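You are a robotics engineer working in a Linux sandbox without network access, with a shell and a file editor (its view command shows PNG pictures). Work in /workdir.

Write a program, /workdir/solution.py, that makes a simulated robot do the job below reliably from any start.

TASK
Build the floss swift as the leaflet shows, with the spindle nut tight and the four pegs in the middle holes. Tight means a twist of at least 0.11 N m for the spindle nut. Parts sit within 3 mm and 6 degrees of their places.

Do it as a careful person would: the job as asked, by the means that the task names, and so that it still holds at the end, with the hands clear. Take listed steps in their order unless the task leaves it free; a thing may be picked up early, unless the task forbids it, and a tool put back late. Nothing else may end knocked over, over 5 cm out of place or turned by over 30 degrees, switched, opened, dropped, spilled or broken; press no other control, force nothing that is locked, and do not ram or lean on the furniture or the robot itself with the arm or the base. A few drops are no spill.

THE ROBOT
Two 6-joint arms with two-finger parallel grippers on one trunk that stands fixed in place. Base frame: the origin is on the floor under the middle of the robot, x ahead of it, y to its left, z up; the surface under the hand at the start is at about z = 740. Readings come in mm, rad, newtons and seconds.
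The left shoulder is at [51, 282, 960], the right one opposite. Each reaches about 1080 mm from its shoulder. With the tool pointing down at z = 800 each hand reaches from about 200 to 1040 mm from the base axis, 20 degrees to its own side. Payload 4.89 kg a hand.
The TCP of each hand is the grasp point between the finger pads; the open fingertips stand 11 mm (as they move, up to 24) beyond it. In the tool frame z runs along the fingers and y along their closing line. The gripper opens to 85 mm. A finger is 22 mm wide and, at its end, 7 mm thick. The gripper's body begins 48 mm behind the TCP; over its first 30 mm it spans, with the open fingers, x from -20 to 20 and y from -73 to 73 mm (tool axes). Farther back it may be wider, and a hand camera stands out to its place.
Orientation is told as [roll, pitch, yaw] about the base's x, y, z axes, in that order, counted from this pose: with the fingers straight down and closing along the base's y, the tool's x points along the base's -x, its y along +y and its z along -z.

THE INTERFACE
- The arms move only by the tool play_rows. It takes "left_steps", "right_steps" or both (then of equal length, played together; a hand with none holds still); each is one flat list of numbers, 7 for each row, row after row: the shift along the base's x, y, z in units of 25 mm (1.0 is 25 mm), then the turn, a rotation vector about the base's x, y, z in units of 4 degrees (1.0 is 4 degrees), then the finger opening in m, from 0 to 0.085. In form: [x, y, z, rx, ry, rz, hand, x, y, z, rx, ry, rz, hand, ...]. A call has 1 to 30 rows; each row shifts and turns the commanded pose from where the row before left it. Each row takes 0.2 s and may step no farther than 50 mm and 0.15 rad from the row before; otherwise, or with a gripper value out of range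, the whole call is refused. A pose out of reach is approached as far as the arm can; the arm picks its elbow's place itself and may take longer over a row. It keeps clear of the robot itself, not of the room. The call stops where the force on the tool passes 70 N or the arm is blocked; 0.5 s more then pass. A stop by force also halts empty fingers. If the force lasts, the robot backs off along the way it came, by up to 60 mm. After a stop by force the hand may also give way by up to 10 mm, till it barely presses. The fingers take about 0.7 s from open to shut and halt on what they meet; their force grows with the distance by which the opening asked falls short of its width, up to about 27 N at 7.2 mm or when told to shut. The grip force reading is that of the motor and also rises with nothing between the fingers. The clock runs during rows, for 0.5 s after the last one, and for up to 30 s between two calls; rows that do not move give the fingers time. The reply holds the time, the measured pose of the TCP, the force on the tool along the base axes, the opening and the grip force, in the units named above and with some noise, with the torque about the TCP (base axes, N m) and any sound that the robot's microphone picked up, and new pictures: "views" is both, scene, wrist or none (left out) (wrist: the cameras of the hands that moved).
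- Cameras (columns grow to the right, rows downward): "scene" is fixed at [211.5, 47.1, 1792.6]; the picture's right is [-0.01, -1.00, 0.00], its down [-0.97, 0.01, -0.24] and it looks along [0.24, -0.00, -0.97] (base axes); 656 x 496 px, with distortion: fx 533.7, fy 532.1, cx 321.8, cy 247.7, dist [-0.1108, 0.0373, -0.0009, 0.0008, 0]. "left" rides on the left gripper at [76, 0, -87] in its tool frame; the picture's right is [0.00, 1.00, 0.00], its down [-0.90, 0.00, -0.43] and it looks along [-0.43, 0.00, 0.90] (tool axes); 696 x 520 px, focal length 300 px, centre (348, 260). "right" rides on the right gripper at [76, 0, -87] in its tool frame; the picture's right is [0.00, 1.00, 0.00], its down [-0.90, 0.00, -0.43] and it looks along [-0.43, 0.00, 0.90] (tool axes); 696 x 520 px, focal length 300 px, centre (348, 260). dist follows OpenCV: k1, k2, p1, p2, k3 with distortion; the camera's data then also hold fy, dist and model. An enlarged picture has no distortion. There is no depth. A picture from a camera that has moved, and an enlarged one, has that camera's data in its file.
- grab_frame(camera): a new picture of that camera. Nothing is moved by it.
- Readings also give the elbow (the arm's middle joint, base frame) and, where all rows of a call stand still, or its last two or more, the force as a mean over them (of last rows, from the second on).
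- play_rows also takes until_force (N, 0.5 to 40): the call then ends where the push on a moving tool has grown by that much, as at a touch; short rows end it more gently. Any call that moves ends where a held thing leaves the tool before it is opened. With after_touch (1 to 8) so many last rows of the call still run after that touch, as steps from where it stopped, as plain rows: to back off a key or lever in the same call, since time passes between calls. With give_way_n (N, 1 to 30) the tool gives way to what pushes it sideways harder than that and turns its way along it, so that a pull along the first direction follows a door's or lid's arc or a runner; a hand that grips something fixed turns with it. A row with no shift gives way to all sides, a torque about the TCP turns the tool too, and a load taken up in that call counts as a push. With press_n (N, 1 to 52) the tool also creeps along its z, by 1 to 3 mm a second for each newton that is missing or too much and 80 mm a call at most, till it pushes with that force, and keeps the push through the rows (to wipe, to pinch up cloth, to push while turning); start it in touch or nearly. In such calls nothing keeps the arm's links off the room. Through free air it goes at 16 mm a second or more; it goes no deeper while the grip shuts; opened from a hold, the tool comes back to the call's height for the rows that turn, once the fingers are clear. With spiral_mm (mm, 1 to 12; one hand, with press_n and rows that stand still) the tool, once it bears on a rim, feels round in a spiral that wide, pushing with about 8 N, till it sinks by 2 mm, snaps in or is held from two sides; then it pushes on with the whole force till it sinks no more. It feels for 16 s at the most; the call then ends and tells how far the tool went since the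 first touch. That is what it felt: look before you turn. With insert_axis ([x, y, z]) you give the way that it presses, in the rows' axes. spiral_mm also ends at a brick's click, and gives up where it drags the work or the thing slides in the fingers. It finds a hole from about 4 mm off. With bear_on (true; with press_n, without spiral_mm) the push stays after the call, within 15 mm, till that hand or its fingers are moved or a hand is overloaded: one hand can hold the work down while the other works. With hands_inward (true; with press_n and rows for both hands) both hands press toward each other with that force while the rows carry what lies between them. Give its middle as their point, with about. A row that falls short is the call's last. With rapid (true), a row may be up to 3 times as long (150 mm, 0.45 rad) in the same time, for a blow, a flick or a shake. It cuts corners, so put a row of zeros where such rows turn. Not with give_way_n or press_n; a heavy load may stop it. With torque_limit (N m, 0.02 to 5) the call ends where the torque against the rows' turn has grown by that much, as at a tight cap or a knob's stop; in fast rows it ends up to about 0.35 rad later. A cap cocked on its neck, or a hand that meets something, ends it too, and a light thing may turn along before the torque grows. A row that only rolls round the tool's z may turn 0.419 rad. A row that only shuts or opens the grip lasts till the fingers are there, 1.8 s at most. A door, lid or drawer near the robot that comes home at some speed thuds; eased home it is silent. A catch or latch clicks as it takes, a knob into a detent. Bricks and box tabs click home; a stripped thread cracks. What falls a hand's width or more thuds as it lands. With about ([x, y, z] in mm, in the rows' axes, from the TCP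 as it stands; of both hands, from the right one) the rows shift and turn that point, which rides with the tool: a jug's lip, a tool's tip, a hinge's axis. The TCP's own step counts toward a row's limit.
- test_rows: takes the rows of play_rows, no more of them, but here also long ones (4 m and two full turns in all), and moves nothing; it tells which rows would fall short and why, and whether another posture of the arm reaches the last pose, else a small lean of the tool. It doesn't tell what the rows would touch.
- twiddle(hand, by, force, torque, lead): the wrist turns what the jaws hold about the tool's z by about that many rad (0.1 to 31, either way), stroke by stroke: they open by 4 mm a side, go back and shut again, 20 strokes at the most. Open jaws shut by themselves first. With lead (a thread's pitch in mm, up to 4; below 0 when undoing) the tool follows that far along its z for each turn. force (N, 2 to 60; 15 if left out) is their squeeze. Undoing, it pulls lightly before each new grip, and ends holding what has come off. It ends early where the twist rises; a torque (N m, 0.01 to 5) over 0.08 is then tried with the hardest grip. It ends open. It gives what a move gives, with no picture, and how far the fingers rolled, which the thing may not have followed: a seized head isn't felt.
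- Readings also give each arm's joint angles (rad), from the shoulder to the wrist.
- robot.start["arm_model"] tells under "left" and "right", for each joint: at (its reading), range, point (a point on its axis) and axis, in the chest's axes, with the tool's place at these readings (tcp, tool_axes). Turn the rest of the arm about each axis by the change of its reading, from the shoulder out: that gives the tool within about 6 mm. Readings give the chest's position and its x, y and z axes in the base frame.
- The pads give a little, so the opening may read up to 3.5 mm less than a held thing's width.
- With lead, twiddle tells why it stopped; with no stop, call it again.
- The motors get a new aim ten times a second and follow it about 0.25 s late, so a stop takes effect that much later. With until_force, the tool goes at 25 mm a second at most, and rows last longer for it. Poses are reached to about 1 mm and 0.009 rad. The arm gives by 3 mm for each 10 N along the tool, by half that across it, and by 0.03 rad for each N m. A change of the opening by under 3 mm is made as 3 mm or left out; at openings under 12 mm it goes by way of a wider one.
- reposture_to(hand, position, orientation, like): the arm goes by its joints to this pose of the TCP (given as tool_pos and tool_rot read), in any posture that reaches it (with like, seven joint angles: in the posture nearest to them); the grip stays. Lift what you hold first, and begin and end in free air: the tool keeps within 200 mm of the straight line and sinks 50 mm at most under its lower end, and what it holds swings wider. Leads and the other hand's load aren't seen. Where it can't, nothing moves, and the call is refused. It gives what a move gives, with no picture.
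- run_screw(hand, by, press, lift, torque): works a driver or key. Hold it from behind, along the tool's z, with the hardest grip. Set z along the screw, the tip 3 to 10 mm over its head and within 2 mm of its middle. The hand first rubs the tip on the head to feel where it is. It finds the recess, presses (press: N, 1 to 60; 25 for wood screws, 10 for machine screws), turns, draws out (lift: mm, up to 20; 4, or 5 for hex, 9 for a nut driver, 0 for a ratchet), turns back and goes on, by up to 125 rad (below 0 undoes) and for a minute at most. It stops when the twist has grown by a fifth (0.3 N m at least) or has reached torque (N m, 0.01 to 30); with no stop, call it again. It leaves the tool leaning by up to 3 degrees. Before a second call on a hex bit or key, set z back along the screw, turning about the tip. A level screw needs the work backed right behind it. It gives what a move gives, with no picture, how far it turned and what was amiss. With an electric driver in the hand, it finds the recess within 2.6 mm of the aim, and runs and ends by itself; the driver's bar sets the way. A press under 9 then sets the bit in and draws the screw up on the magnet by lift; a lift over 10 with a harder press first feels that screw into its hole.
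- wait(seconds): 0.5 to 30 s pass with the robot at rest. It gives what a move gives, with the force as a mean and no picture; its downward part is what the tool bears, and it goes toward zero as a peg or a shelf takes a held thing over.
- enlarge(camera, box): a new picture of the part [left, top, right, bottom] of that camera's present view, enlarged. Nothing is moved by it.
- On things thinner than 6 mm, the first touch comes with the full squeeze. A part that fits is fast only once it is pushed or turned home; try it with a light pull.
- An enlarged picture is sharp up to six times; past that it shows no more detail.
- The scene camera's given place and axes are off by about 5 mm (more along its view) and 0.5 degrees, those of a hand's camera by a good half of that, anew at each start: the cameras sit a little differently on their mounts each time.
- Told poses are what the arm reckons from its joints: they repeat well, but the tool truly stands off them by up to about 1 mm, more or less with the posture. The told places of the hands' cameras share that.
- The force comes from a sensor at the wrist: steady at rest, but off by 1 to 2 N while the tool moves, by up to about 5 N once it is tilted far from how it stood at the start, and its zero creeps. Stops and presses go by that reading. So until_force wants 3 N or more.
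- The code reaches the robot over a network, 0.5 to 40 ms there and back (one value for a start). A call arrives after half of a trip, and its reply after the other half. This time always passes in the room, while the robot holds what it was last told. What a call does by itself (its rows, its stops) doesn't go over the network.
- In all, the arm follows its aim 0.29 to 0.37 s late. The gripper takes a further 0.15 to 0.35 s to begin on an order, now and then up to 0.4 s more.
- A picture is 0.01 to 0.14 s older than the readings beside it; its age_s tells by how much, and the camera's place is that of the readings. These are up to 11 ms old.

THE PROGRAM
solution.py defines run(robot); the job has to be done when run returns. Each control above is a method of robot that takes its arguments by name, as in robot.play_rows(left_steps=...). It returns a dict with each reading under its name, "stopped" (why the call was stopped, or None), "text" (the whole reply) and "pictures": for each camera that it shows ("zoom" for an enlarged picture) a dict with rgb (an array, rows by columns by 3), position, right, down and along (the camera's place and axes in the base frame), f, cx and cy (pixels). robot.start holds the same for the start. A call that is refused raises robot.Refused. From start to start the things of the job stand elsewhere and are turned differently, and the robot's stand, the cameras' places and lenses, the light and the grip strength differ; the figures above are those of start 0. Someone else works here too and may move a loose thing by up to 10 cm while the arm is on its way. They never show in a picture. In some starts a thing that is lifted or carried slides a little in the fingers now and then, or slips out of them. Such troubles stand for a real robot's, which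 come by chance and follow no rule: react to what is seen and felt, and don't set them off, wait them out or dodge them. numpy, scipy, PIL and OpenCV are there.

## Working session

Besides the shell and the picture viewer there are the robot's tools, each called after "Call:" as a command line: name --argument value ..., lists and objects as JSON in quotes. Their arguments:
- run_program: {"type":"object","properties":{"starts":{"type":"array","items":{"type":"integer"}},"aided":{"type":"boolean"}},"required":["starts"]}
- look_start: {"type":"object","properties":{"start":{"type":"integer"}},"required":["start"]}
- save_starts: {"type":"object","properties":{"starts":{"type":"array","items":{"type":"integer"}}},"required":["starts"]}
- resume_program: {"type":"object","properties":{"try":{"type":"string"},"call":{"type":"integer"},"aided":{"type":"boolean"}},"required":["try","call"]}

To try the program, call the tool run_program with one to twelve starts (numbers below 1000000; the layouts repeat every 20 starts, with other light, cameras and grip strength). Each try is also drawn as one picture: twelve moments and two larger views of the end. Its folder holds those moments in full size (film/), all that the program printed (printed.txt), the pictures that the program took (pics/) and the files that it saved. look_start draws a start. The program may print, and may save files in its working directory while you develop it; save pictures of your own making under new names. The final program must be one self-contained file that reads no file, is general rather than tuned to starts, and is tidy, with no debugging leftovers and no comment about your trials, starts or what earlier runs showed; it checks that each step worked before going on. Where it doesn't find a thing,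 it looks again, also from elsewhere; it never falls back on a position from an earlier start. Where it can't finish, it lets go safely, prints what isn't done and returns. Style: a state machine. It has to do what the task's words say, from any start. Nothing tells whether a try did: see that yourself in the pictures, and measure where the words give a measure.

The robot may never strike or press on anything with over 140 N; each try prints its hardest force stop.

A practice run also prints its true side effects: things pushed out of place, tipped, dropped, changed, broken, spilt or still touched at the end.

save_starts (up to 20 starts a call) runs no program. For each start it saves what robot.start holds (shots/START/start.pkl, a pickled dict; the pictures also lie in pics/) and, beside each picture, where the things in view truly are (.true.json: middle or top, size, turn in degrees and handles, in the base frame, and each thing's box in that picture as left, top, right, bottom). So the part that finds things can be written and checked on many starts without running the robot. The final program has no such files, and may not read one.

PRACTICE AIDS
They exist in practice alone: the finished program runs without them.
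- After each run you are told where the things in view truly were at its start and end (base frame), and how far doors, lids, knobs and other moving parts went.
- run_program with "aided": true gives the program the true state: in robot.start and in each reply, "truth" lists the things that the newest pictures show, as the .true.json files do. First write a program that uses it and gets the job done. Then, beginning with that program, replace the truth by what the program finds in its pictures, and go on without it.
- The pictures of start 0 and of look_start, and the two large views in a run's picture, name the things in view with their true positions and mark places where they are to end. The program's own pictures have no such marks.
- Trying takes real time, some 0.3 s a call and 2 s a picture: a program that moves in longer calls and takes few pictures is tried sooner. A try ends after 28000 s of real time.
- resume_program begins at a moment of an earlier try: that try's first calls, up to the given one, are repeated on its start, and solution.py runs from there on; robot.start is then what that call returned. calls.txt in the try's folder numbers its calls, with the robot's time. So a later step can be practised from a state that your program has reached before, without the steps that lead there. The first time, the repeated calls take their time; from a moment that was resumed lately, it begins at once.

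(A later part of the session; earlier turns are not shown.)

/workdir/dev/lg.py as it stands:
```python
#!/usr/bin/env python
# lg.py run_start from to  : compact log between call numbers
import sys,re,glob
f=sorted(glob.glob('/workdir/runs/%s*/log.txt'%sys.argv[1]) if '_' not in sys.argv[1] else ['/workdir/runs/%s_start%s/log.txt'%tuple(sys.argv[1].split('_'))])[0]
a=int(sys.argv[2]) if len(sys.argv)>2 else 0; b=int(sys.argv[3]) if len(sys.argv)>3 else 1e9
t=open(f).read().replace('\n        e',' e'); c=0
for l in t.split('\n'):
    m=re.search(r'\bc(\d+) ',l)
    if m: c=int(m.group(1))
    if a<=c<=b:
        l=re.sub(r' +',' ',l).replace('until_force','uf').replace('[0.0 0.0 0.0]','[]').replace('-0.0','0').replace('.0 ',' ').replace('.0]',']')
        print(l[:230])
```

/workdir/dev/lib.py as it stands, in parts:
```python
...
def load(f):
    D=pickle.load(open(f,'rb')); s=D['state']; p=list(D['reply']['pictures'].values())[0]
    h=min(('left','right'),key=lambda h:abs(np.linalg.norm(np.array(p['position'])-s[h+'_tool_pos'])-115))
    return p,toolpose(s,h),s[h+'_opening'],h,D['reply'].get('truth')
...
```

```bash
cd /workdir; python - <<'E'
import pickle,cv2,numpy as np
ims=[pickle.load(open('runs/036_start18/v%03d.pkl'%n,'rb'))[0]['rgb'][:,:,::-1] for n in (433,438,450,449)]
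ims=[cv2.resize(i,(696,520)) for i in ims]
cv2.imwrite('pics/m.png',np.vstack([np.hstack(ims[:2]),np.hstack(ims[2:])]))
E
python dev/lg.py 036_18 536 640 | cut -c1-170
```

```text
 c537 t596.8 r n2 [362.3 97.8 900.3] [1.3 -1.2 -84.9] F [0.2 -0.8 -0.4] Tz 0.01 o 18.9 g 39.2 e [-0.3 0.3 0.3] [-0.2 -0.1 0]
SETBACK the peg does not go into its hole
RECOVER (first peg) c537 t597 wall 1023
 c539 t599.7 r n6 [362.3 97.6 976.6] [1.3 -1.2 -84.9] F [0.3 -0.4 -0.3] Tz 02 o 18.9 g 38.7 e [-0.3 0.1 0.8] [-0.2 -0.1 0]
SURVEY (first peg) c539 t600 wall 1027
 c540 t603 r n13 [409.3 -69.9 1020.3] [0 -0.2 -0.1] F [0 -0.7 -0.2] Tz 0.00 o 18.9 g 38.6 e [-0.1 0.3 0.3] [0 -0.2 -0.1]
 c541 t604.8 l n6 [408.3 369.4 1019.4] [-0.2 0 0.5] F [-0.5 0.8 0.7] Tz 0.02 o 85.1 g 0.1 e [-1.1 -0.4 -0.6] [-0.2 0 0.5]
 m174 arm v [542, 543] merit 0.97 seen 489 [444 153.5 809.8] tilt [0 0.1] up yaw 122.8 d [0.2 0.4 0.2] err [0 -0.5 -0.2] 0.40s
 m175 feet v [542, 543] merit 0.87 seen 479 [443.7 153.2 757.8] tilt [-0.1 0.1] up yaw 88.9 d [-0.3 -0.3 0] err [-0.3 0.2 -0.2] 0.34s
 m176 peg v [542, 543] merit 0.19 seen 128 [364.1 99.2 845.9] tilt [1.6 -1.6] up yaw -147.2 d [3 -0.7 3.2] err [30.1 -106.8 87.9] 0.06s
 m177 peg v [542, 543] merit 0.17 seen 154 [524.1 208 851.5] tilt [0.4 -0.7] up yaw -147.2 d [-1.7 1.8 7.5] err [190.1 2 93.5] 0.07s
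 m178 peg v [542, 543] merit 0.24 seen 114 [387.3 236.8 852.2] tilt [0.1 3.8] up yaw 122.8 d [-3.3 1.2 8.8] err [53.3 30.8 94.2] 0.05s
 m179 peg v [542, 543] merit 0.21 seen 144 [493 67.7 842.3] tilt [0.7 0] up yaw 122.8 d [-3.9 -3.2 -0.9] err [85 137.7 -137.7] 0.07s
 search v [542, 543] 3 0.6s peg[369 356 756]90 peg[318 225 759]92 peg[333 204 755]90
CHOOSE (first peg) c543 t605 wall 1034
 c544 t608.4 l n6 [364 579.8 1039.1] [-0.3 0 0.5] F [-0.9 0.1 1.2] Tz 0.02 o 85.1 g 0 e [-0.4 0 -0.9] [-0.3 0 0.5]
ALIGN (first peg) c544 t608 wall 1036
 choice ('cost 1.2 room 5.0', '[360.8 100.1 884.2]', 'yaw -56 pitch -1 open 31') 0.01s
 c546 t611.4 r n12 [370 86.9 910.4] [1 -1.3 -56.5] F [0.5 -0.2 0] Tz 0.00 o 18.5 g 38.6 e [0.4 0.1 0.5] [-0.2 -0.1 0.2]
 m180 peg v [547] merit 0.83 seen 84 [370.6 86.6 869.5] tilt [-0.1 -0.4] up yaw -57 d [0.1 0.1 0.4] err [0.6 -0.4 -1.5] 0.10s
 m181 arm v [547, 548] merit 0.95 seen 337 [443.9 153.4 809.5] tilt [0.1 0] dn yaw -147.2 d [0.2 0.2 -0.4] err [-0.1 -0.6 -0.5] 0.12s
 choice ('cost 0.7 room 5.0', '[361.2 100.5 884.1]', 'yaw -56 pitch -1 open 31') 0.02s
 c550 t613.4 r n5 [361.2 100.8 902.3] [0.7 -1 -56.8] F [0.9 -0.5 0.9] Tz 0.01 o 18.5 g 38.9 e [0 0.3 0.5] [0 0 -0.1]
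 c551 t614.5 r n2 [360.7 100.4 901.5] [0.7 -1 -56.8] F [0.1 -0.6 -0.1] Tz 0.01 o 18.5 g 38.7 e [-0.6 0.2 0.2] [0 0 -0.1]
 c552 t615.5 r n2 [361.1 100.8 902.1] [0.7 -1 -56.8] F [0.4 -0.6 0.4] Tz 0.01 o 18.5 g 38.7 e [-0.6 0.5 0.6] [0 0 -0.1]
 c553 t616.6 r n2 [361.5 100.3 901.4] [0.7 -1 -56.8] F [-0.2 -0.7 0.4] Tz 0.00 o 18.5 g 38.6 e [-0.3 0.2 0] [0 0 -0.1]
 c554 t617.6 r n2 [361.4 100.5 902.3] [0.7 -1 -56.8] F [0.1 -0.4 -0.2] Tz 0.01 o 18.5 g 38.6 e [-0.3 0.3 0.7] [0 0 -0.1]
INSERT_PEG (first peg) c554 t618 wall 1047
 m182 peg v [555] merit 0.82 seen 84 [361.6 100.4 861.6] tilt [0 0] up yaw -57.2 d [-0.1 0.2 0.2] err [0.6 -0.6 -1.4] 0.09s
 m183 arm v [555, 556] merit 0.95 seen 319 [443.7 153.5 809.4] tilt [0.1 0] dn yaw -147.1 d [-0.2 0.1 -0.1] err [-0.3 -0.5 -0.6] 0.06s
 sight r -0.23 t 0.01 depth -4.9 dip 0.1
 c557 t619.9 r n7 [361.4 100.4 893.7] [0.7 -1 -56.8] F [0.2 -0.5 0.1] Tz 0.01 o 18.5 g 38.6 e [-0.3 0.2 0.4] [0 0 -0.1]
 m184 peg v [558] merit 0.76 seen 84 [361.6 100.3 853.2] tilt [-0.1 -0.1] up yaw -57.2 d [0 0 0.1] err [0.6 -0.7 -0.8] 0.09s
 m185 arm v [558, 559] merit 0.94 seen 295 [443.9 153.6 809.6] tilt [0.1 0] dn yaw -147.1 d [0 0.2 0.1] err [-0.1 -0.4 -0.4] 0.06s
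 sight r 00 t 0.12 depth 3.9 dip -0.1
 c560 t621.3 r n3 [361.3 100.4 891.5] [0.7 -1 -56.8] F [0.2 -0.7 0.1] Tz 0.01 o 18.5 g 38.7 e [-0.4 0.2 0.1] [0 0 -0.1]
 m186 peg v [561] merit 0.72 seen 84 [361.6 100.2 850.7] tilt [0 0] up yaw -57.2 d [0.1 -0.1 -0.3] err [0.6 -0.8 -1.3] 0.09s
 m187 arm v [561, 562] merit 0.93 seen 284 [443.8 153.5 809.5] tilt [0 0] dn yaw -147.1 d [-0.1 0.1 0] err [-0.2 -0.5 -0.5] 0.05s
 sight r 05 t 0.15 depth 6.3 dip -0.1
 c563 t623 r n4 [361.3 100.5 887.4] [0.7 -1 -56.8] F [0.5 -1.2 0.1] Tz 0.01 o 18.5 g 38.7 e [-0.4 0.3 -0.5] [0 0 -0.1]
 m188 peg v [564] merit 0.75 seen 84 [361.6 100.3 846.5] tilt [0.1 0] up yaw -57.2 d [0 0 -0.1] err [0.6 -0.7 -1.5] 0.09s
 m189 arm v [564, 565] merit 0.94 seen 282 [443.7 153.5 809.4] tilt [0 0] dn yaw -147.1 d [-0.2 0.2 -0.1] err [-0.3 -0.5 -0.6] 0.06s
 sight r -0.18 t 0.15 depth 10.3 dip 0.0
 c566 t624.6 r n4 [361.3 100.3 884.2] [0.7 -1 -56.8] F [-0.2 -0.8 -0.2] Tz 0.02 o 18.5 g 39 e [-0.4 0.1 -0.2] [0 0 -0.1]
 m190 peg v [567] merit 0.75 seen 84 [361.6 100.1 843.3] tilt [0.1 0] up yaw -57.2 d [0 0 0] err [0.6 -0.9 -0.7] 0.10s
 m191 arm v [567, 568] merit 0.94 seen 281 [443.7 153.4 809.4] tilt [0 0] dn yaw -147.1 d [-0.2 0 -0.1] err [-0.3 -0.6 -0.6] 0.05s
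 sight r -0.19 t 0.15 depth 13.5 dip 0.1
RELEASE (first peg) c568 t625 wall 1059
 c569 t626.1 r n1 [361.3 100.3 884.3] [0.7 -1 -56.8] F [-0.1 -1 -0.1] Tz 0.02 o 31.8 g 0 e [-0.4 0.1 -0.1] [0 0 -0.1]
 c570 t627.6 r n4 [361.3 100.2 920.7] [0.7 -1 -56.8] F [0.2 -0.7 -0.6] Tz 01 o 31.8 g 0.1 e [0 -0.1 0.1] []
 m192 peg v [571] merit 0.80 seen 83 [361.4 100.5 842.9] tilt [-0.1 -0.2] up yaw -147.2 d [-0.1 0.3 0] err [0.4 -0.5 -0.1] 0.04s
CHOOSE (second peg) c571 t628 wall 1062
 c572 t630.3 r n10 [363.5 -280.1 1040.1] [0 -0.1 0.1] F [0.4 -0.9 0] Tz 0.00 o 31.8 g 0 e [-0.9 0.1 0.1] [0 -0.1 0.1]
APPROACH (second peg) c572 t630 wall 1063
 c573 t633.3 l n11 [372.3 158.9 923.2] [-0.1 0.1 0.5] F [-1 0.1 1.4] Tz 0.01 o 41.1 g 0.1 e [-1 -0.3 -1.1] [-0.1 0.1 0.5]
 m193 peg v [574] merit 0.75 seen 112 [333.3 205.9 756.3] tilt [-40.5 78] up yaw 72.7 d [0 1.7 1.1] err [-0.7 -0.1 -1.7] 0.06s
 choice None 0.82s
SHOVE (second peg) c574 t633 wall 1066
 choice ('cost 0 room 5.0', '[333.3 205.9 791.7]', 'yaw 0 pitch 0 open 0') 0.04s
 c576 t635.8 l n1 [372.7 159.1 923.2] [-0.2 0.1 0.5] F [-1.5 -0.2 0.7] Tz 0.01 o 0 g 21.7 e [-0.6 -0.1 -1.1] [-0.2 0.1 0.5]
 c577 t637.7 l n6 [332.6 205.5 798.4] [-0.2 0.1 0.5] F [-1.5 0.1 0.8] Tz 0.03 o 0 g 21.8 e [-0.7 -0.4 -1.3] [-0.2 0.1 0.5]
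 c578 t639.4 l n7 [332.8 205.1 788.9] [-0.2 0.1 0.5] F [-0.8 0.4 0.7] Tz 0.02 o 0 g 21.5 uf STOP row 6 
 c579 t640.4 l n2 [332.9 204.8 788.8] [-0.2 0 0.5] F [-2.3 -0.5 6.4] Tz 0.02 o 0 g 21.6 e [0.1 -0.3 2.4] [0 -0.1 0]
 c580 t641.6 l n6 [337.8 206.3 788.9] [-0.1 -0.1 0.5] F [0.8 0.2 3.8] Tz 0.04 o 0 g 21.7 uf STOP row 3 
 c581 t642.7 l n2 [336.1 206.7 806.3] [-0.2 0.1 0.5] F [-0.2 0.5 1] Tz 02 o 0 g 21.7 e [-1.7 0.4 -2.6] [-0.1 0.2 0]
SETBACK the peg had to be moved to make room for the fingers
RECOVER (second peg) c581 t643 wall 1081
 c583 t645.2 l n1 [336 206.6 806.2] [-0.2 0.1 0.5] F [-0.1 0.7 1] Tz 0.00 o 12.9 g 0 e [-1.8 0.3 -2.7] [-0.1 0.2 0]
 c584 t647.4 l n8 [336.4 206.5 919.4] [-0.2 0.1 0.5] F [-0.6 0.5 0.6] Tz 0.01 o 12.9 g 0 e [0.4 -0.1 0.3] []
SURVEY (second peg) c584 t647 wall 1083
 c585 t649.3 l n6 [409.4 369.3 1019.9] [-0.1 -0.1 -0.4] F [-0.4 0.4 0.8] Tz 0.01 o 85.1 g 0.1 e [0 -0.5 -0.1] [-0.1 -0.1 -0.4]
 c586 t651.2 r n6 [408.4 -69.7 1019.9] [-0.1 -0.2 0] F [0.1 -0.6 0] Tz 0.01 o 85.1 g 0.1 e [-1 0.5 -0.1] [-0.1 -0.2 0]
 m194 arm v [587, 588] merit 0.97 seen 488 [443.6 153 810] tilt [-0.1 0.1] up yaw 122.8 d [-0.3 -0.3 0.5] err [-0.4 -1 0] 0.42s
 m195 feet v [587, 588] merit 0.89 seen 475 [443.3 152.8 757.9] tilt [-0.1 0.1] up yaw 88.8 d [-0.3 -0.3 -0.1] err [-0.7 -0.2 -0.1] 0.36s
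 m196 peg v [587, 588] merit 0.85 seen 128 [361 99.9 844.1] tilt [0.9 0] up yaw -147.3 d [0.3 0.2 1.2] err [0 -1.1 1.1] 0.06s
 m197 peg v [587, 588] merit 0.18 seen 138 [524.4 208.1 851.3] tilt [-0.6 0] up yaw -147.2 d [-1.1 2.4 7.3] err [163.4 107.1 8.3] 0.08s
 m198 peg v [587, 588] merit 0.23 seen 114 [387.1 236.4 852.3] tilt [-0.5 3] up yaw 122.7 d [-3.2 1.1 8.9] err [51.1 30.4 95.3] 0.05s
 m199 peg v [587, 588] merit 0.19 seen 170 [492.6 67.3 843.2] tilt [0.4 -0.9] up yaw 122.8 d [-3.8 -3.2 -0.3] err [131.6 -33.7 0.2] 0.07s
 search v [587, 588] 3 0.6s peg[369 355 756]90 peg[317 225 757]88 peg[335 204 755]90
CHOOSE (second peg) c588 t651 wall 1088
 c589 t654.8 r n6 [363.5 -279.9 1039.7] [0.1 -0.2 0] F [0.5 -0.7 0] Tz 0.01 o 85.1 g 0.2 e [-0.9 0.3 -0.3] [0.1 -0.2 0]
APPROACH (second peg) c589 t655 wall 1090
 c590 t657 l n7 [375.4 158.5 914.5] [-0.1 -0.1 -0.3] F [-0.7 1.3 0.5] Tz 0.03 o 40.3 g 0.1 e [0.2 -0.8 0.1] [-0.1 -0.1 -0.3]
 m200 peg v [591] merit 0.76 seen 112 [335.3 206 756.1] tilt [-40.6 78.3] up yaw 72.3 d [0.1 1.7 0.7] err [-0.7 0 -0.9] 0.07s
 choice None 0.92s
SHOVE (second peg) c591 t657 wall 1093
 choice ('cost 0 room 5.0', '[335.3 206 791.3]', 'yaw 0 pitch 0 open 0') 0.04s
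 c593 t659.8 l n1 [375.6 158.7 914.5] [-0.1 -0.1 -0.3] F [-0.6 1.2 0.4] Tz 0.02 o 0 g 29 e [0.4 -0.6 0.1] [-0.1 -0.1 -0.3]
 c594 t661.7 l n6 [335.1 205.8 799.4] [-0.1 -0.1 -0.3] F [-0.8 0.8 0.9] Tz 0.04 o 0 g 28.5 e [-0.2 -0.2 0.1] [-0.1 -0.1 -0.3]
 c595 t663.4 l n7 [335.8 205.3 788.7] [-0.1 -0.1 -0.3] F [-0.1 0.5 1.8] Tz 0.02 o 0 g 28.8 uf STOP row 6 
 c596 t664.5 l n2 [335.8 205.2 788.6] [-0.2 -0.2 -0.3] F [-1.1 0.1 7.2] Tz 0.00 o 0 g 28.4 e [0 -0.1 2.4] [-0.1 -0.1 0]
 c597 t665.8 l n6 [343.7 205.2 788.8] [-0.1 -0.2 -0.3] F [0.9 0.8 3.9] Tz 0.02 o 0 g 28.2 uf STOP row 4 
 c598 t666.9 l n2 [341.9 205.8 806.5] [-0.1 -0.1 -0.3] F [-0.3 -0.2 0.7] Tz 0.02 o 0 g 27.9 e [-1.8 0.6 -2.3] [0 0.1 0]
SETBACK the peg had to be moved to make room for the fingers
RECOVER (second peg) c598 t667 wall 1108
 c600 t669 l n1 [341.9 205.8 806.5] [-0.1 -0.1 -0.3] F [-0.5 -0.3 0.9] Tz 0.00 o 12.9 g 0.1 e [-1.8 0.6 -2.3] [0 0.1 0]
 c601 t671.2 l n8 [342 205.8 918.8] [-0.1 -0.1 -0.3] F [-0.6 0.2 0.8] Tz 01 o 12.9 g 0 e [0.1 0 -0.2] []
SURVEY (second peg) c601 t671 wall 1110
 c602 t673.1 l n6 [409 369.8 1020] [] F [-0.8 0.5 0.5] Tz 0.02 o 85.1 g 0.1 e [-0.4 0 0] []
 c603 t675 r n6 [408.3 -69.8 1020] [-0.1 -0.2 0] F [0.3 -0.8 0.9] Tz 0.00 o 85.1 g 0 e [-1.1 0.4 0] [-0.1 -0.2 0]
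 m201 arm v [604, 605] merit 0.95 seen 484 [443.1 153.1 810.4] tilt [-0.1 0.3] up yaw 122.8 d [-0.2 0.4 0.5] err [-0.9 -0.9 0.4] 0.45s
 m202 feet v [604, 605] merit 0.85 seen 474 [443 152.9 758.1] tilt [-0.1 0.1] up yaw 88.9 d [-0.1 -0.3 -0.3] err [-1 -0.1 0.1] 0.36s
 m203 peg v [604, 605] merit 0.80 seen 125 [360.7 97.1 848.7] tilt [1.6 0] up yaw -147.2 d [0.1 -2.6 5.5] err [-0.3 -3.9 5.7] 0.06s
 m204 peg v [604, 605] merit 0.15 seen 152 [524.2 207.4 851.6] tilt [0.6 0.7] up yaw -147.2 d [-1.1 1.5 7.7] err [163.2 106.4 8.6] 0.08s
 m205 peg v [604, 605] merit 0.25 seen 113 [386.8 236.4 852.3] tilt [-0.4 3.8] up yaw 122.8 d [-3.3 1.1 8.6] err [45.8 29.4 95.3] 0.06s
 m206 peg v [604, 605] merit 0.18 seen 167 [497.1 71.3 847.6] tilt [2.1 -0.8] up yaw 122.8 d [0.8 0.7 4.1] err [136.1 -29.7 4.6] 0.08s
 search v [604, 605] 3 0.6s peg[368 355 756]90 peg[318 226 756]88 peg[340 206 756]91
CHOOSE (second peg) c605 t675 wall 1117
 c606 t678.6 r n6 [363.8 -279.4 1039.5] [0.1 -0.2 0] F [0.2 -1.1 0.2] Tz 0.00 o 85.1 g 0.1 e [-0.6 0.8 -0.5] [0.1 -0.2 0]
APPROACH (second peg) c606 t679 wall 1120
 c607 t680.8 l n7 [379.8 160.8 914.7] [0.1 0.1 0] F [-0.6 1.1 1] Tz 0.02 o 40.7 g 0.1 e [-0.1 -0.2 -0.5] [0.1 0.1 0]
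 m207 peg v [608] merit 0.76 seen 111 [340.9 207.7 756] tilt [-40.6 78] up yaw 97.2 d [1 1.8 -0.2] err [-0.1 0.7 -1] 0.08s
 choice None 0.98s
SHOVE (second peg) c608 t681 wall 1123
 choice ('cost 0 room 5.0', '[340.9 207.7 791.3]', 'yaw 0 pitch 0 open 0') 0.04s
 c610 t683.5 l n1 [379.9 160.9 914.8] [0.1 0.1 0] F [-0.5 0.9 0.7] Tz 0.01 o 0 g 24.3 e [0 -0.1 -0.4] [0.1 0.1 0]
 c611 t685.4 l n6 [340.8 207.7 799.2] [0.1 0.1 0] F [-0.5 0.7 1.6] Tz 0.00 o 0 g 24.3 e [-0.1 0 -0.1] [0.1 0.1 0]
 c612 t687.1 l n7 [341.8 207.6 788.9] [0.1 0.1 0] F [-0.7 0.7 1.3] Tz 0.01 o 0 g 23.9 uf STOP row 6 
 c613 t688.2 l n2 [341.9 207.3 788.8] [] F [-2.3 -0.1 6.7] Tz 0.00 o 0 g 24.1 e [0.1 -0.3 2.4] [-0.1 -0.1 0]
 c614 t689.4 l n6 [346.8 208.8 788.8] [0.1 0 0.1] F [1 1.3 3.2] Tz 0.05 o 0 g 23.4 uf STOP row 4 
 c615 t690.5 l n2 [345.3 208.9 806.6] [0 0.1 0] F [-0.7 -0.1 0.7] Tz 01 o 0 g 23.9 e [-1.5 0.1 -2.2] [-0.1 0.1 -0.1]
SETBACK the peg had to be moved to make room for the fingers
RECOVER (second peg) c615 t690 wall 1137
 c617 t692.7 l n1 [345.3 208.9 806.6] [0.1 0.1 0] F [-0.7 0.1 1] Tz 01 o 12.9 g 0 e [-1.5 0.1 -2.2] [0 0.1 -0.1]
 c618 t695 l n8 [344.8 208.8 919.1] [0.1 0.1 0.1] F [-0.5 0 0.8] Tz 0.01 o 12.9 g 0.1 e [-0.5 -0.1 0.1] [0 0 0.1]
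SURVEY (second peg) c618 t695 wall 1140
 c619 t696.9 l n6 [408.6 369.7 1019.9] [-0.1 0 0] F [-1.1 -0.2 0.8] Tz 0.01 o 85.1 g 0.1 e [-0.8 -0.1 -0.1] [-0.1 0 0]
 c620 t698.8 r n6 [408 -69.5 1020] [-0.1 -0.2 0] F [0 -1.1 -0.2] Tz 0.01 o 85.1 g 0 e [-1.4 0.7 0] [-0.1 -0.2 0]
 m208 arm v [621, 622] merit 0.96 seen 487 [443.4 153.2 810] tilt [-0.1 0.2] up yaw 122.8 d [0.3 0.3 -0.1] err [-0.6 -0.8 0] 0.45s
 m209 feet v [621, 622] merit 0.88 seen 474 [443.2 153 757.7] tilt [-0.1 0.1] up yaw 88.9 d [-0.1 -0.3 -0.3] err [-0.8 0 -0.3] 0.36s
 m210 peg v [621, 622] merit 0.83 seen 128 [361 100.1 843.7] tilt [0.8 0.4] up yaw -147.2 d [0.2 0.4 0.9] err [0 -0.9 0.7] 0.06s
 m211 peg v [621, 622] merit 0.17 seen 131 [529.3 205.9 844.4] tilt [0.3 -0.3] up yaw -147.2 d [3.8 -0.1 0.7] err [168.3 104.9 1.4] 0.08s
 m212 peg v [621, 622] merit 0.27 seen 114 [386.9 236.5 851.9] tilt [-0.1 4.3] up yaw 122.7 d [-3.3 1.1 8.6] err [43.9 28.5 94.9] 0.06s
 m213 peg v [621, 622] merit 0.19 seen 168 [497.9 72.1 846.8] tilt [0.8 -0.7] up yaw 122.8 d [1.4 1.5 3.6] err [136.9 -28.9 3.8] 0.08s
 search v [621, 622] 3 0.6s peg[368 355 756]90 peg[317 226 756]89 peg[342 207 756]92
CHOOSE (second peg) c622 t699 wall 1145
 c623 t702.4 r n6 [363.3 -279.6 1039.5] [0.1 -0.2 0] F [0.1 -0.6 -0.2] Tz 0.00 o 85.1 g 0 e [-1.1 0.6 -0.5] [0.1 -0.2 0]
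APPROACH (second peg) c623 t702 wall 1147
 c624 t704.5 l n7 [382.1 162.3 915.2] [-0.1 -0.1 0] F [-0.5 0.8 1.3] Tz 0.02 o 40.7 g 0.1 e [-0.1 0.2 0] [-0.1 -0.1 0]
 m214 peg v [625] merit 0.76 seen 111 [342.8 208.3 756.1] tilt [-40.8 78] up yaw 83.4 d [0.6 1.3 -0.1] err [-0.2 0.3 -0.9] 0.06s
 choice None 0.87s
SHOVE (second peg) c625 t704 wall 1150
 choice ('cost 0 room 5.0', '[342.8 208.3 791.4]', 'yaw 0 pitch 0 open 0') 0.05s
 c627 t707.1 l n1 [382.2 162.4 915.2] [-0.1 -0.1 0] F [-0.4 0.6 1.7] Tz 0.02 o 0 g 24.1 e [0 0.3 0] [-0.1 -0.1 0]
 c628 t709.2 l n7 [342.8 208.4 799.6] [-0.1 -0.1 0] F [-1.2 0.1 0.6] Tz 0.01 o 0 g 24.8 e [0 0.1 0.2] [-0.1 -0.1 0]
 c629 t710.9 l n7 [342.9 208.2 789] [-0.1 -0.1 0] F [-1 0.6 1.1] Tz 0.03 o 0 g 24.7 uf STOP row 6 
 c630 t712 l n2 [343 207.9 788.9] [-0.1 -0.3 0] F [-1.9 0.2 7.2] Tz 0.02 o 0 g 24.4 e [0.1 -0.3 2.4] [0 -0.2 0]
 c631 t713.2 l n6 [348.8 209.9 788.9] [-0.1 -0.3 0.1] F [1.6 0.7 3.4] Tz 0.01 o 0 g 24.6 uf STOP row 4 
 c632 t714.3 l n2 [347.4 209.7 806.6] [-0.1 -0.1 0] F [-1.1 0.2 0.4] Tz 0.03 o 0 g 24.1 e [-1.4 -0.2 -2.3] [0 0.2 -0.1]
SETBACK the peg had to be moved to make room for the fingers
RECOVER (second peg) c632 t714 wall 1165
 c634 t716.5 l n1 [347.4 209.7 806.5] [-0.1 -0.1 0] F [-1.5 -0.1 0.7] Tz 0.03 o 12.9 g 0.1 e [-1.4 -0.2 -2.4] [0 0.2 -0.1]
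 c635 t718.8 l n8 [347.5 209.9 919.1] [-0.1 -0.1 0] F [-0.6 0.1 0.8] Tz 0.00 o 12.9 g 0.1 e [0.1 0.2 0.1] []
SURVEY (second peg) c635 t719 wall 1168
 c636 t720.7 l n6 [409.4 369.3 1020.4] [] F [-1.3 0.7 1.5] Tz 0.01 o 84.7 g 0.1 e [0 -0.5 0.4] []
 c637 t722.5 r n6 [408.4 -69.6 1019.6] [-0.1 -0.2 0] F [0.4 -1.6 0.2] Tz 01 o 85.1 g 0.1 e [-1 0.6 -0.4] [-0.1 -0.2 0]
 m215 arm v [638, 639] merit 0.97 seen 488 [444 153.1 809.8] tilt [-0.1 0] up yaw 122.8 d [0.8 0.1 0] err [0 -0.9 -0.2] 0.42s
 m216 feet v [638, 639] merit 0.88 seen 477 [443.7 152.8 757.7] tilt [-0.1 0.1] up yaw 88.8 d [-0.3 -0.3 -0.1] err [-0.3 -0.2 -0.3] 0.36s
 m217 peg v [638, 639] merit 0.85 seen 128 [361.4 100.1 843.6] tilt [0.8 -0.1] up yaw -147.2 d [0.2 0.5 1.1] err [0.4 -0.9 0.6] 0.06s
 m218 peg v [638, 639] merit 0.17 seen 132 [529.4 205.7 844.9] tilt [0.2 -0.4] up yaw -147.2 d [3.5 -0.1 1] err [168.4 104.7 1.9] 0.08s
 m219 peg v [638, 639] merit 0.25 seen 114 [387.6 236.4 852.1] tilt [-0.1 3.9] up yaw 122.7 d [-3.1 1.2 9] err [42.6 26.4 95.1] 0.05s
 m220 peg v [638, 639] merit 0.19 seen 169 [493 67.4 843.4] tilt [0.6 -0.9] up yaw 122.8 d [-3.8 -3.1 0.2] err [132 -33.6 0.4] 0.08s
 search v [638, 639] 3 0.6s peg[369 356 758]92 peg[318 225 756]88 peg[345 209 757]92
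CHOOSE (second peg) c639 t722 wall 1173
 c640 t726.2 r n6 [363.2 -278.8 1039.2] [0.1 -0.2 0] F [-0.2 -1 -0.1] Tz 0.02 o 85.1 g 0 e [-1.2 1.4 -0.8] [0.1 -0.2 0]
APPROACH (second peg) c640 t726 wall 1175
```

View /workdir/pics/m.png

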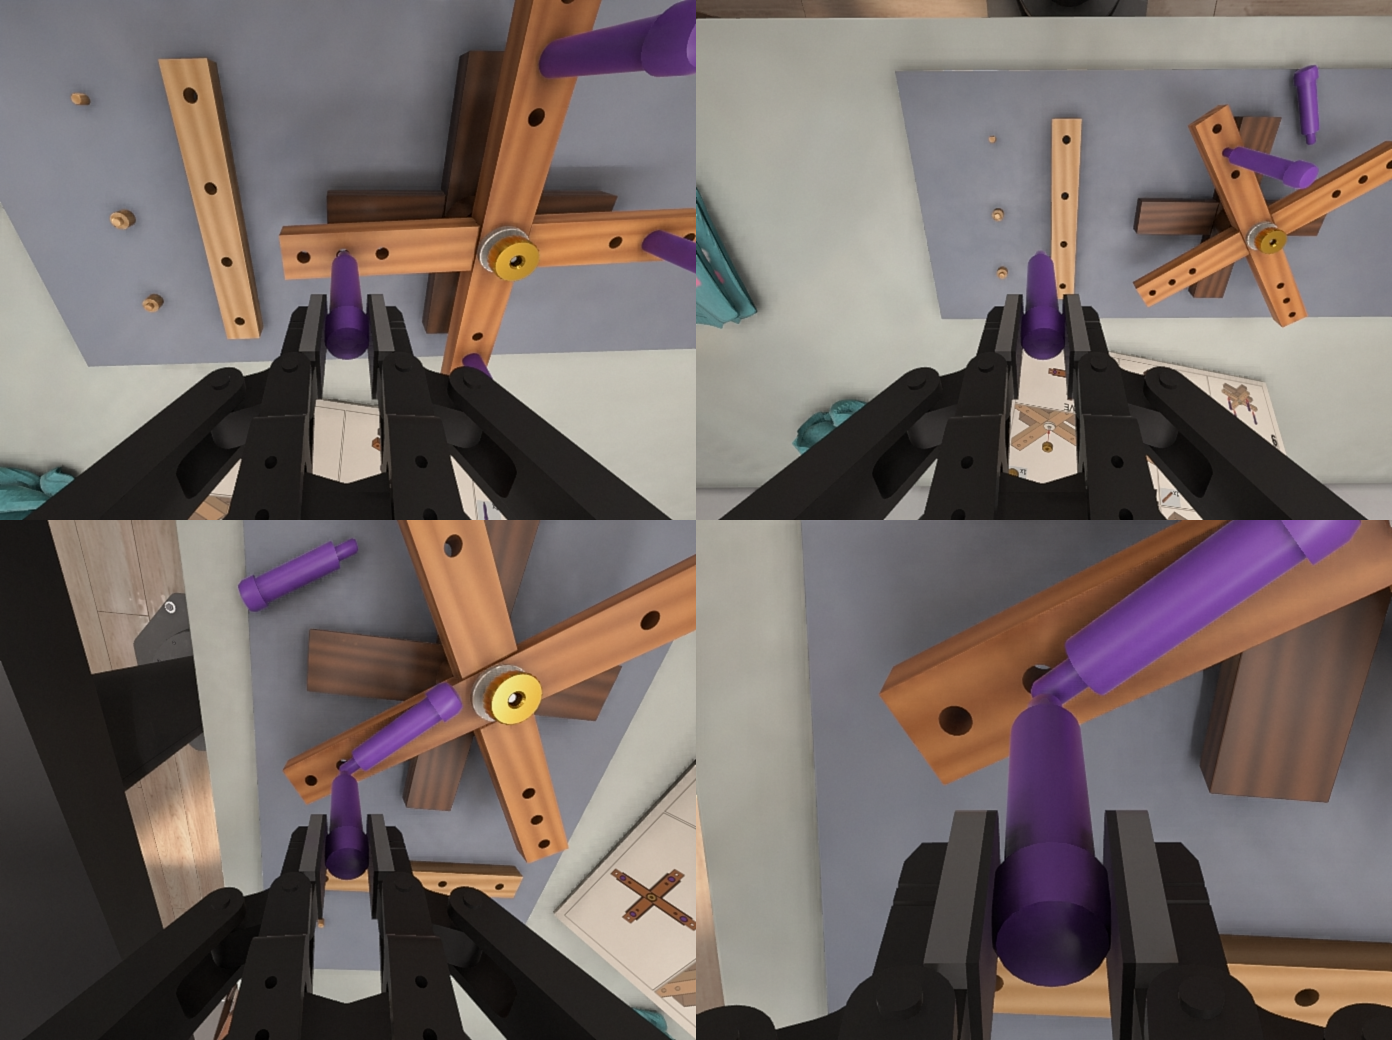

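```bash
cd /workdir; python dev/lg.py 036_19 466 560 | grep -v '^ m.* \(arm\|feet\)' | grep -v 'merit 0.[0-3]' | cut -c1-150 | head -90; cat dev/off.py dev/lib.py
```

```text
RELEASE (second peg) c467 t557 wall 871
 c468 t558.5 r n1 [500.6 44.1 883.8] [0.4 -0.1 86.9] F [-0.2 -0.9 -0.1] Tz 02 o 32.5 g 0.2 e [-0.2 -0.3 0.6] [0 -0.2 0]
 c469 t560 r n4 [500 43.9 920.5] [0.4 -0.1 86.9] F [0.1 0 -0.8] Tz 01 o 32.5 g 0 e [-0.6 -0.2 -0.1] []
 m119 peg v [470] merit 0.79 seen 83 [500.9 44.3 843] tilt [0.4 0] up yaw 176.5 d [-0.3 -0.7 -0.1] err [-0.1 0.3 0] 0.04s
CHOOSE (third peg) c470 t560 wall 875
APPROACH (third peg) c470 t560 wall 875
 c471 t563.4 r n13 [480 9.4 926.5] [0.2 -0.1 -0.1] F [-0.5 0.3 0.4] Tz 0.00 o 41.2 g 0 e [0 0.4 -0.3] [0.2 -0.1 -0.1]
 m120 peg v [472] merit 0.77 seen 108 [440 -35.9 755.7] tilt [-88.3 0.5] up yaw 97.4 d [0 0 -2.1] err [0 -0.9 -2.3] 0.06s
 choice None 0.81s
SHOVE (third peg) c472 t563 wall 880
 choice ('cost 0 room 5.0', '[440 -35.9 790.8]', 'yaw 0 pitch 0 open 0') 0.06s
 c474 t565.8 r n1 [479.9 9.4 926.5] [0.2 -0.1 0] F [-0.5 0.3 0.3] Tz 0.00 o 0 g 15 e [-0.1 0.4 -0.3] [0.2 -0.1 0]
 c475 t567.7 r n6 [440 -35.4 797.9] [0.1 0 0] F [-0.7 0.2 0.9] Tz 02 o 0 g 14.8 e [0 0.5 -0.9] [0.1 0 0]
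 c476 t569.4 r n7 [440.2 -35 788.8] [0.1 0 0] F [-0.7 -0.3 0.5] Tz 0.00 o 0 g 14.8 uf STOP row 6 
 c477 t570.4 r n2 [440.4 -35 788.6] [0.2 0 0] F [-1.4 -1.1 5.3] Tz 0.00 o 0 g 14.7 e [0.2 0 2.3] [0.1 0 0]
 c478 t572.3 r n6 [459.2 -39.9 788.4] [0.3 0.1 0] F [-1.5 1.3 6.2] Tz 01 o 0 g 15 uf e [-0.3 0.3 2.1] [0.2 0.1 0]
 c479 t573.3 r n2 [459.4 -40.7 805.6] [0.1 0 0] F [0 -0.7 0] Tz 0.00 o 0 g 14.9 e [-0.1 -0.5 -0.7] []
SETBACK the peg had to be moved to make room for the fingers
RECOVER (third peg) c479 t573 wall 896
 c481 t575.5 r n1 [459.3 -40.7 805.5] [0.1 0 0] F [-0.2 -0.4 0] Tz 0.00 o 12.8 g 0.2 e [-0.2 -0.5 -0.8] []
 c482 t577.8 r n8 [459.1 -41.1 919.6] [0.1 0 0] F [0.1 -0.1 -0.3] Tz 04 o 12.8 g 0.1 e [-0.2 -0.4 0.6] []
SURVEY (third peg) c482 t578 wall 900
 c483 t579.6 r n6 [360.9 -169.5 1020.1] [-0.1 0.2 0] F [-0.8 -0.5 -0.5] Tz 01 o 84.7 g 0 e [0 0.1 0.1] [-0.1 0.2 0]
 c484 t581.5 l n6 [360.3 270.1 1019.2] [0.1 -0.1 0.1] F [-0.4 -0.2 0] Tz 0.01 o 84.7 g 0.1 e [-0.6 -0.3 -0.8] [0.1 -0.1 0.1]
 m123 peg v [485, 486] merit 0.77 seen 145 [306.2 55.5 842.8] tilt [-1.8 -0.1] up yaw 176.4 d [-0.1 -1.1 -0.9] err [0.2 -0.5 -0.2] 0.06s
 m124 peg v [485, 486] merit 0.83 seen 147 [501.6 43.5 843.2] tilt [-0.4 -0.2] up yaw 176.4 d [-0.2 -0.8 -1.1] err [0.6 -0.5 0.2] 0.08s
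 search v [485, 486] 2 0.5s peg[451 -37 757]89
CHOOSE (third peg) c486 t582 wall 906
 c487 t584.9 l n6 [315.3 480.1 1039.5] [0 -0.2 0.1] F [-0.7 -1.2 -0.3] Tz 0.01 o 84.7 g 0.1 e [-0.6 -0.3 -0.5] [0 -0.2 0.1]
APPROACH (third peg) c487 t585 wall 909
 c488 t587.1 r n7 [490.1 7.9 927.4] [0 0.2 0] F [-0.8 -0.2 0.3] Tz 01 o 40.9 g 0 e [-0.5 0 0.9] [0 0.2 0]
 m127 peg v [489] merit 0.77 seen 109 [451.1 -38.7 755.8] tilt [-88.3 3.7] up yaw 70.7 d [0.5 -1.6 -1.6] err [0.1 -0.7 -1.2] 0.06s
 choice None 0.80s
SHOVE (third peg) c489 t587 wall 912
 choice ('cost 0 room 5.0', '[451.1 -38.7 790.9]', 'yaw 0 pitch 0 open 0') 0.05s
 c491 t589.5 r n1 [490.3 7.7 926.5] [0 0.2 0] F [-1 -0.1 0.6] Tz 0.00 o 0 g 17.1 e [-0.3 -0.2 0] [0 0.2 0]
 c492 t591.6 r n7 [450.6 -39 799.5] [0 0.2 0] F [-0.3 -0.2 0.4] Tz 01 o 0 g 16.5 e [-0.5 -0.3 0.6] [0 0.2 0]
 c493 t593.3 r n7 [451.3 -38.6 788.7] [0 0.2 0] F [-0.5 -0.5 0.6] Tz 0.01 o 0 g 16 uf STOP row 6 
 c494 t594.3 r n2 [451.5 -38.7 788.7] [0.1 0.1 0] F [-1.3 -1.2 5.7] Tz 0.01 o 0 g 16.6 e [0.2 -0.1 2.5] [0.1 -0.1 0]
 c495 t596.2 r n6 [461.1 -54.8 788.4] [0.3 0.1 0] F [0 2 5.2] Tz 01 o 0 g 16.6 uf e [-0.2 1.1 2.2] [0.3 -0.1 0]
 c496 t597.2 r n2 [461.1 -56.6 805.9] [0.1 0.1 0] F [-0.4 -0.3 0.1] Tz 01 o 0 g 16.5 e [-0.2 -0.7 -0.3] [0.1 -0.1 0]
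SETBACK the peg had to be moved to make room for the fingers
RECOVER (third peg) c496 t597 wall 930
 c498 t599.6 r n1 [461 -56.5 805.8] [0 0.2 0] F [-0.6 -0.4 0.2] Tz 02 o 12.8 g 0 e [-0.3 -0.6 -0.4] [0 0.1 0]
 c499 t601.9 r n8 [461.3 -56.6 919.6] [0 0.2 0] F [0 -0.2 -0.1] Tz 02 o 12.8 g 0.1 e [0.3 -0.1 0.6] []
SURVEY (third peg) c499 t602 wall 934
 c500 t603.8 r n6 [361.3 -168.7 1020.3] [-0.1 -0.1 0.1] F [-0.4 -0.6 0] Tz 0.00 o 85.3 g 0 e [0.4 0.9 0.3] [-0.1 -0.1 0.1]
 c501 t605.6 l n6 [360.2 270.4 1019] [0.1 -0.1 0.1] F [-0.3 -0.1 0.2] Tz 0.01 o 84.7 g 0 e [-0.7 0 -1] [0.1 -0.1 0.1]
 m130 peg v [502, 503] merit 0.87 seen 172 [306 56.4 842.4] tilt [0.1 -0.1] up yaw 176.4 d [0.1 0.2 -0.4] err [0 0.4 -0.6] 0.06s
 m131 peg v [502, 503] merit 0.86 seen 172 [501.6 43.7 842.9] tilt [0.1 -0.5] up yaw 176.4 d [0 -0.3 -0.5] err [0.6 -0.3 -0.1] 0.08s
 search v [502, 503] 2 0.5s peg[448 -48 758]88
CHOOSE (third peg) c503 t606 wall 940
 c504 t609.1 l n6 [315.6 479.8 1039.7] [0 -0.2 0.1] F [-0.1 -0.6 -0.1] Tz 0.00 o 84.7 g 0 e [-0.3 -0.6 -0.3] [0 -0.2 0.1]
APPROACH (third peg) c504 t609 wall 943
 c505 t611.3 r n7 [488.6 -2.9 928.1] [0 -0.1 0] F [-0.7 -0.5 0] Tz 0.00 o 41.2 g 0 e [0.5 0.5 0.8] [0 -0.1 0]
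 m134 peg v [506] merit 0.77 seen 107 [449.2 -47.8 755] tilt [-89.1 1.8] up yaw 130.6 d [1.1 0.6 -3.3] err [0.2 -0.8 -3] 0.07s
 choice None 0.85s
SHOVE (third peg) c506 t611 wall 946
 choice ('cost 0 room 5.0', '[449.2 -47.8 789.6]', 'yaw 0 pitch 0 open 0') 0.06s
 c508 t613.8 r n1 [488.1 -2.8 928] [-0.1 0 0] F [-0.6 -0.7 0.1] Tz 0.01 o 0 g 15.5 e [0 0.6 0.7] [-0.1 0 0]
 c509 t615.7 r n6 [449.5 -46.9 798.4] [-0.1 0 0] F [-0.5 -0.4 0.5] Tz 0.00 o 0 g 15.9 e [0.3 0.9 0.8] [-0.1 0 0]
 c510 t617.3 r n7 [449.4 -46.8 788.6] [-0.1 0 0] F [-0.8 -0.4 2.1] Tz 01 o 0 g 15.9 uf STOP row 6 
 c511 t618.4 r n2 [449.6 -46.8 788.5] [0 -0.1 0] F [-1.1 -1.2 6.3] Tz 01 o 0 g 15.6 e [0.2 0 2.4] [0.1 -0.1 0]
 c512 t620.2 r n6 [467.5 -56.6 788.5] [0.2 -0.1 0] F [0 2.1 5.2] Tz 04 o 0 g 15.8 uf e [0.8 0.2 2.4] [0.3 -0.1 0]
 c513 t621.2 r n2 [466.9 -57.1 806.1] [-0.1 -0.1 0] F [-0.2 -1 0] Tz 01 o 0 g 15.7 e [0.2 -0.3 0] [0 -0.1 0]
SETBACK the peg had to be moved to make room for the fingers
RECOVER (third peg) c513 t621 wall 963
 c515 t623.5 r n1 [466.8 -57.1 806] [-0.1 0 0] F [-0.2 -1 -0.1] Tz 01 o 12.8 g 0 e [0.1 -0.3 -0.1] [0 0 0]
 c516 t625.7 r n8 [466.2 -57.5 919.3] [-0.1 0 0] F [0.2 -0.9 -0.1] Tz 01 o 12.8 g 0 e [-0.6 -0.4 0.3] []
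SURVEY (third peg) c516 t626 wall 966
 c517 t627.6 r n6 [360.6 -170 1019.5] [0 -0.2 0.1] F [-0.3 -0.4 -0.2] Tz 01 o 85.3 g 0.1 e [-0.3 -0.4 -0.5] [0 -0.2 0.1]
 c518 t629.4 l n6 [360.3 269.8 1019.2] [0.1 -0.1 0.1] F [-1.3 0.1 -0.2] Tz 0.02 o 84.7 g 0.1 e [-0.6 -0.6 -0.8] [0.1 -0.1 0.1]
 m137 peg v [519, 520] merit 0.87 seen 172 [305.9 57.1 843.1] tilt [0.2 -0.1] up yaw 176.5 d [0.2 0.6 -0.7] err [-0.1 1.1 0.1] 0.07s
 m138 peg v [519, 520] merit 0.86 seen 167 [501.1 44.1 843.5] tilt [0 -0.2] up yaw 176.5 d [-0.3 -0.4 -0.9] err [0.1 0.1 0.5] 0.08s
 search v [519, 520] 2 0.4s peg[459 -50 758]92
CHOOSE (third peg) c520 t629 wall 972
 c521 t632.9 l n6 [315.4 479.8 1039.8] [0 -0.2 0.1] F [-0.5 -0.8 -0.4] Tz 0.01 o 84.7 g 0.1 e [-0.5 -0.6 -0.2] [0 -0.2 0.1]
APPROACH (third peg) c521 t633 wall 975
 c522 t635 r n7 [498.7 -5.1 926.6] [0.2 -0.2 0] F [-0.9 -1.2 0.2] Tz 0.00 o 41.2 g 0.1 e [0 -0.5 -0.4] [0.2 -0.2 0]
 m141 peg v [523] merit 0.77 seen 108 [459.2 -53.6 755.8] tilt [-88.4 4.2] up yaw 71.1 d [0.5 -4 -2.2] err [0.2 -0.6 -1.2] 0.06s
 choice None 0.75s
SHOVE (third peg) c523 t635 wall 978
 choice ('cost 0 room 5.0', '[459.2 -53.6 790.8]', 'yaw 0 pitch 0 open 0') 0.05s
 c525 t637.4 r n1 [498.6 -5 926.5] [0.1 -0.2 0] F [-0.6 -1.4 0.6] Tz 0.00 o 0 g 16 e [-0.1 -0.4 -0.5] [0.1 -0.2 0]
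 c526 t639.5 r n7 [458.5 -54.4 798.5] [0.1 -0.2 0] F [-0.6 -1.3 -0.1] Tz 0.02 o 0 g 16.3 e [-0.7 -0.8 -0.3] [0.1 -0.2 0]
 c527 t641.2 r n7 [459.3 -54 788.5] [0.1 -0.2 0] F [-0.5 -0.5 0.4] Tz 01 o 0 g 15.4 uf STOP row 6 
 c528 t642.2 r n2 [459.4 -54 788.4] [0.1 -0.2 0] F [-1.4 -1.1 5.3] Tz 02 o 0 g 16 e [0.1 0 2.4] []
 c529 t644 r n6 [478.1 -57.4 788.6] [0.3 -0.1 0] F [-1.6 2.8 7.3] Tz 07 o 0 g 15.8 uf e [-0.5 1.8 2.6] [0.2 0.1 0]
 c530 t645.1 r n2 [478 -59.9 805.5] [0.1 -0.2 0] F [-0.3 -0.7 -0.2] Tz 02 o 0 g 16.1 e [-0.6 -0.7 -0.5] []
SETBACK the peg had to be moved to make room for the fingers
from lib import *
class Stub:
    class Refused(Exception): pass
    start={f'{h}_{k}':v for h in('left','right') for k,v in dict(tool_pos=[0,0,0],tool_rot=[0,0,0],opening=85,wrist_force=[0,0,0],wrist_torque=[0,0,0]).items()}
    def test_rows(s,**k): return {'text':'every row is in reach'}
def builder(run,call,state='*'):
    d='/workdir/runs/%s_start%s/'%tuple(run.split('_'))
    D=pickle.load(open(sorted(glob.glob(d+'s%03d_%s.pkl'%(call,state)))[0],'rb'))
    b=Builder(Stub()); b.board=Thing(BOARD,D['board'])
    shapes={s.name:s.shape for s in STEPS}; shapes[FOOT]=SPINDLE_FOOT
    b.built={k:Thing(shapes[k],v) for k,v in D['built'].items()}
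    b.loose=[Thing(SHAPES[n],at) for n,at in D['loose']]
    b.room=Solids(**D['room']); b.area=Solids(**D['area'])
    for h in (b.left,b.right):
        h.aim,h.grip,h.mount,h.cast,l=D['hands'][h.name]; h.load=l and Thing(SHAPES[l[0]],l[1]); h.tool=h.aim; h.opening=h.load.shape.width if l else h.grip
    b.hand=getattr(b,D['hand'])
    if D.get('thing') is not None: b.thing=b.loose[D['thing']]
    return b
def tr(v,name): return [(x['centre'],[x[k] for k in x if 'turn' in k or 'yaw' in k]) for x in v.truth if x['name']==name]
import sys,glob,pickle,time,json,os
import numpy as np, cv2
np.set_printoptions(precision=2,suppress=True,linewidth=200)
src=''.join(open(f).read() for f in sorted(glob.glob('/workdir/src/[a-z]_*.py')))
open('/workdir/dev/sol.py','w').write(src)
sys.path.insert(0,'/workdir/dev')
import sol
from sol import *
R0=np.diag([-1.,1,-1,1])
def toolpose(s,h):
    m=np.eye(4); m[:3,:3]=Rotation.from_euler('xyz',s[h+'_tool_rot']).as_matrix(); m=m@R0; m[:3,3]=s[h+'_tool_pos']; return m
def load(f):
    D=pickle.load(open(f,'rb')); s=D['state']; p=list(D['reply']['pictures'].values())[0]
    h=min(('left','right'),key=lambda h:abs(np.linalg.norm(np.array(p['position'])-s[h+'_tool_pos'])-115))
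    return p,toolpose(s,h),s[h+'_opening'],h,D['reply'].get('truth')
def one(pat): return sorted(glob.glob(pat))[0]
def view_of(f,mounts=None):
    p,t,o,h,tr=load(f); v=View(p,t,mounts[h] if mounts else CAMERA_MOUNT,o); v.rgb=p['rgb']; v.h=h; v.truth=tr; return v
def canvas(v,s=2): return cv2.resize(v.rgb,None,fx=s,fy=s,interpolation=cv2.INTER_CUBIC)
def draw(im,v,shape,at,others=Solids(),s=2,col=None):
    t=Trace(v,shape,at,others,0.8)
    if len(t.samples)<1: return im
    t.scan(at,0.5); P,g,tr=t.match(at,0.25)
    for q,w in zip(v.project(P),tr):
        cv2.circle(im,tuple(np.round(((q+.5)*s-.5)*16).astype(int)),20,col or ((0,255,0) if w>.3 else (255,0,0)),-1,cv2.LINE_AA,4)
    return im
def save(ims,cols=2,scale=1.0,out='/workdir/pics/m.png'):
    if scale!=1: ims=[cv2.resize(i,None,fx=scale,fy=scale,interpolation=cv2.INTER_AREA) for i in ims]
    h=max(i.shape[0] for i in ims); w=max(i.shape[1] for i in ims); cols=min(cols,len(ims))
    W=np.zeros((h*((len(ims)+cols-1)//cols),w*cols,3),np.uint8)
    for k,i in enumerate(ims): W[k//cols*h:k//cols*h+i.shape[0],k%cols*w:k%cols*w+i.shape[1]]=i
    cv2.imwrite(out,W[...,::-1])
def six(m): return np.r_[m[:3,3],np.degrees(Rotation.from_matrix(m[:3,:3]).as_rotvec())]
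RUNS=sorted(glob.glob('/workdir/runs/01[34]_start1*'))
def V(run,n):
    d='/workdir/runs/%s_start%s/'%tuple(run.split('_'))
    p,t,m,o,c,tr=pickle.load(open(d+'v%03d.pkl'%n,'rb')); v=View(p,t,m,o,c); v.rgb=p['rgb']; v.truth=tr; v.n=n; return v
SHAPES={s.name:s for s in vars(sol).values() if isinstance(s,Shape)}
def M(run,n):
    d='/workdir/runs/%s_start%s/'%tuple(run.split('_'))
    ids,name,starts,reach,slack,o,tries,axes,at=pickle.load(open(d+'m%03d.pkl'%n,'rb'))
    return dict(views=[V(run,i) for i in ids],shape=SHAPES[name],starts=starts,reach=reach,slack=slack,others=Solids(*o),tries=tries,axes=axes),at
def show(run,n,s=1):
    k,at=M(run,n); return [draw(canvas(v,s),v,k['shape'],at,k['others'],s) for v in k['views']]
```

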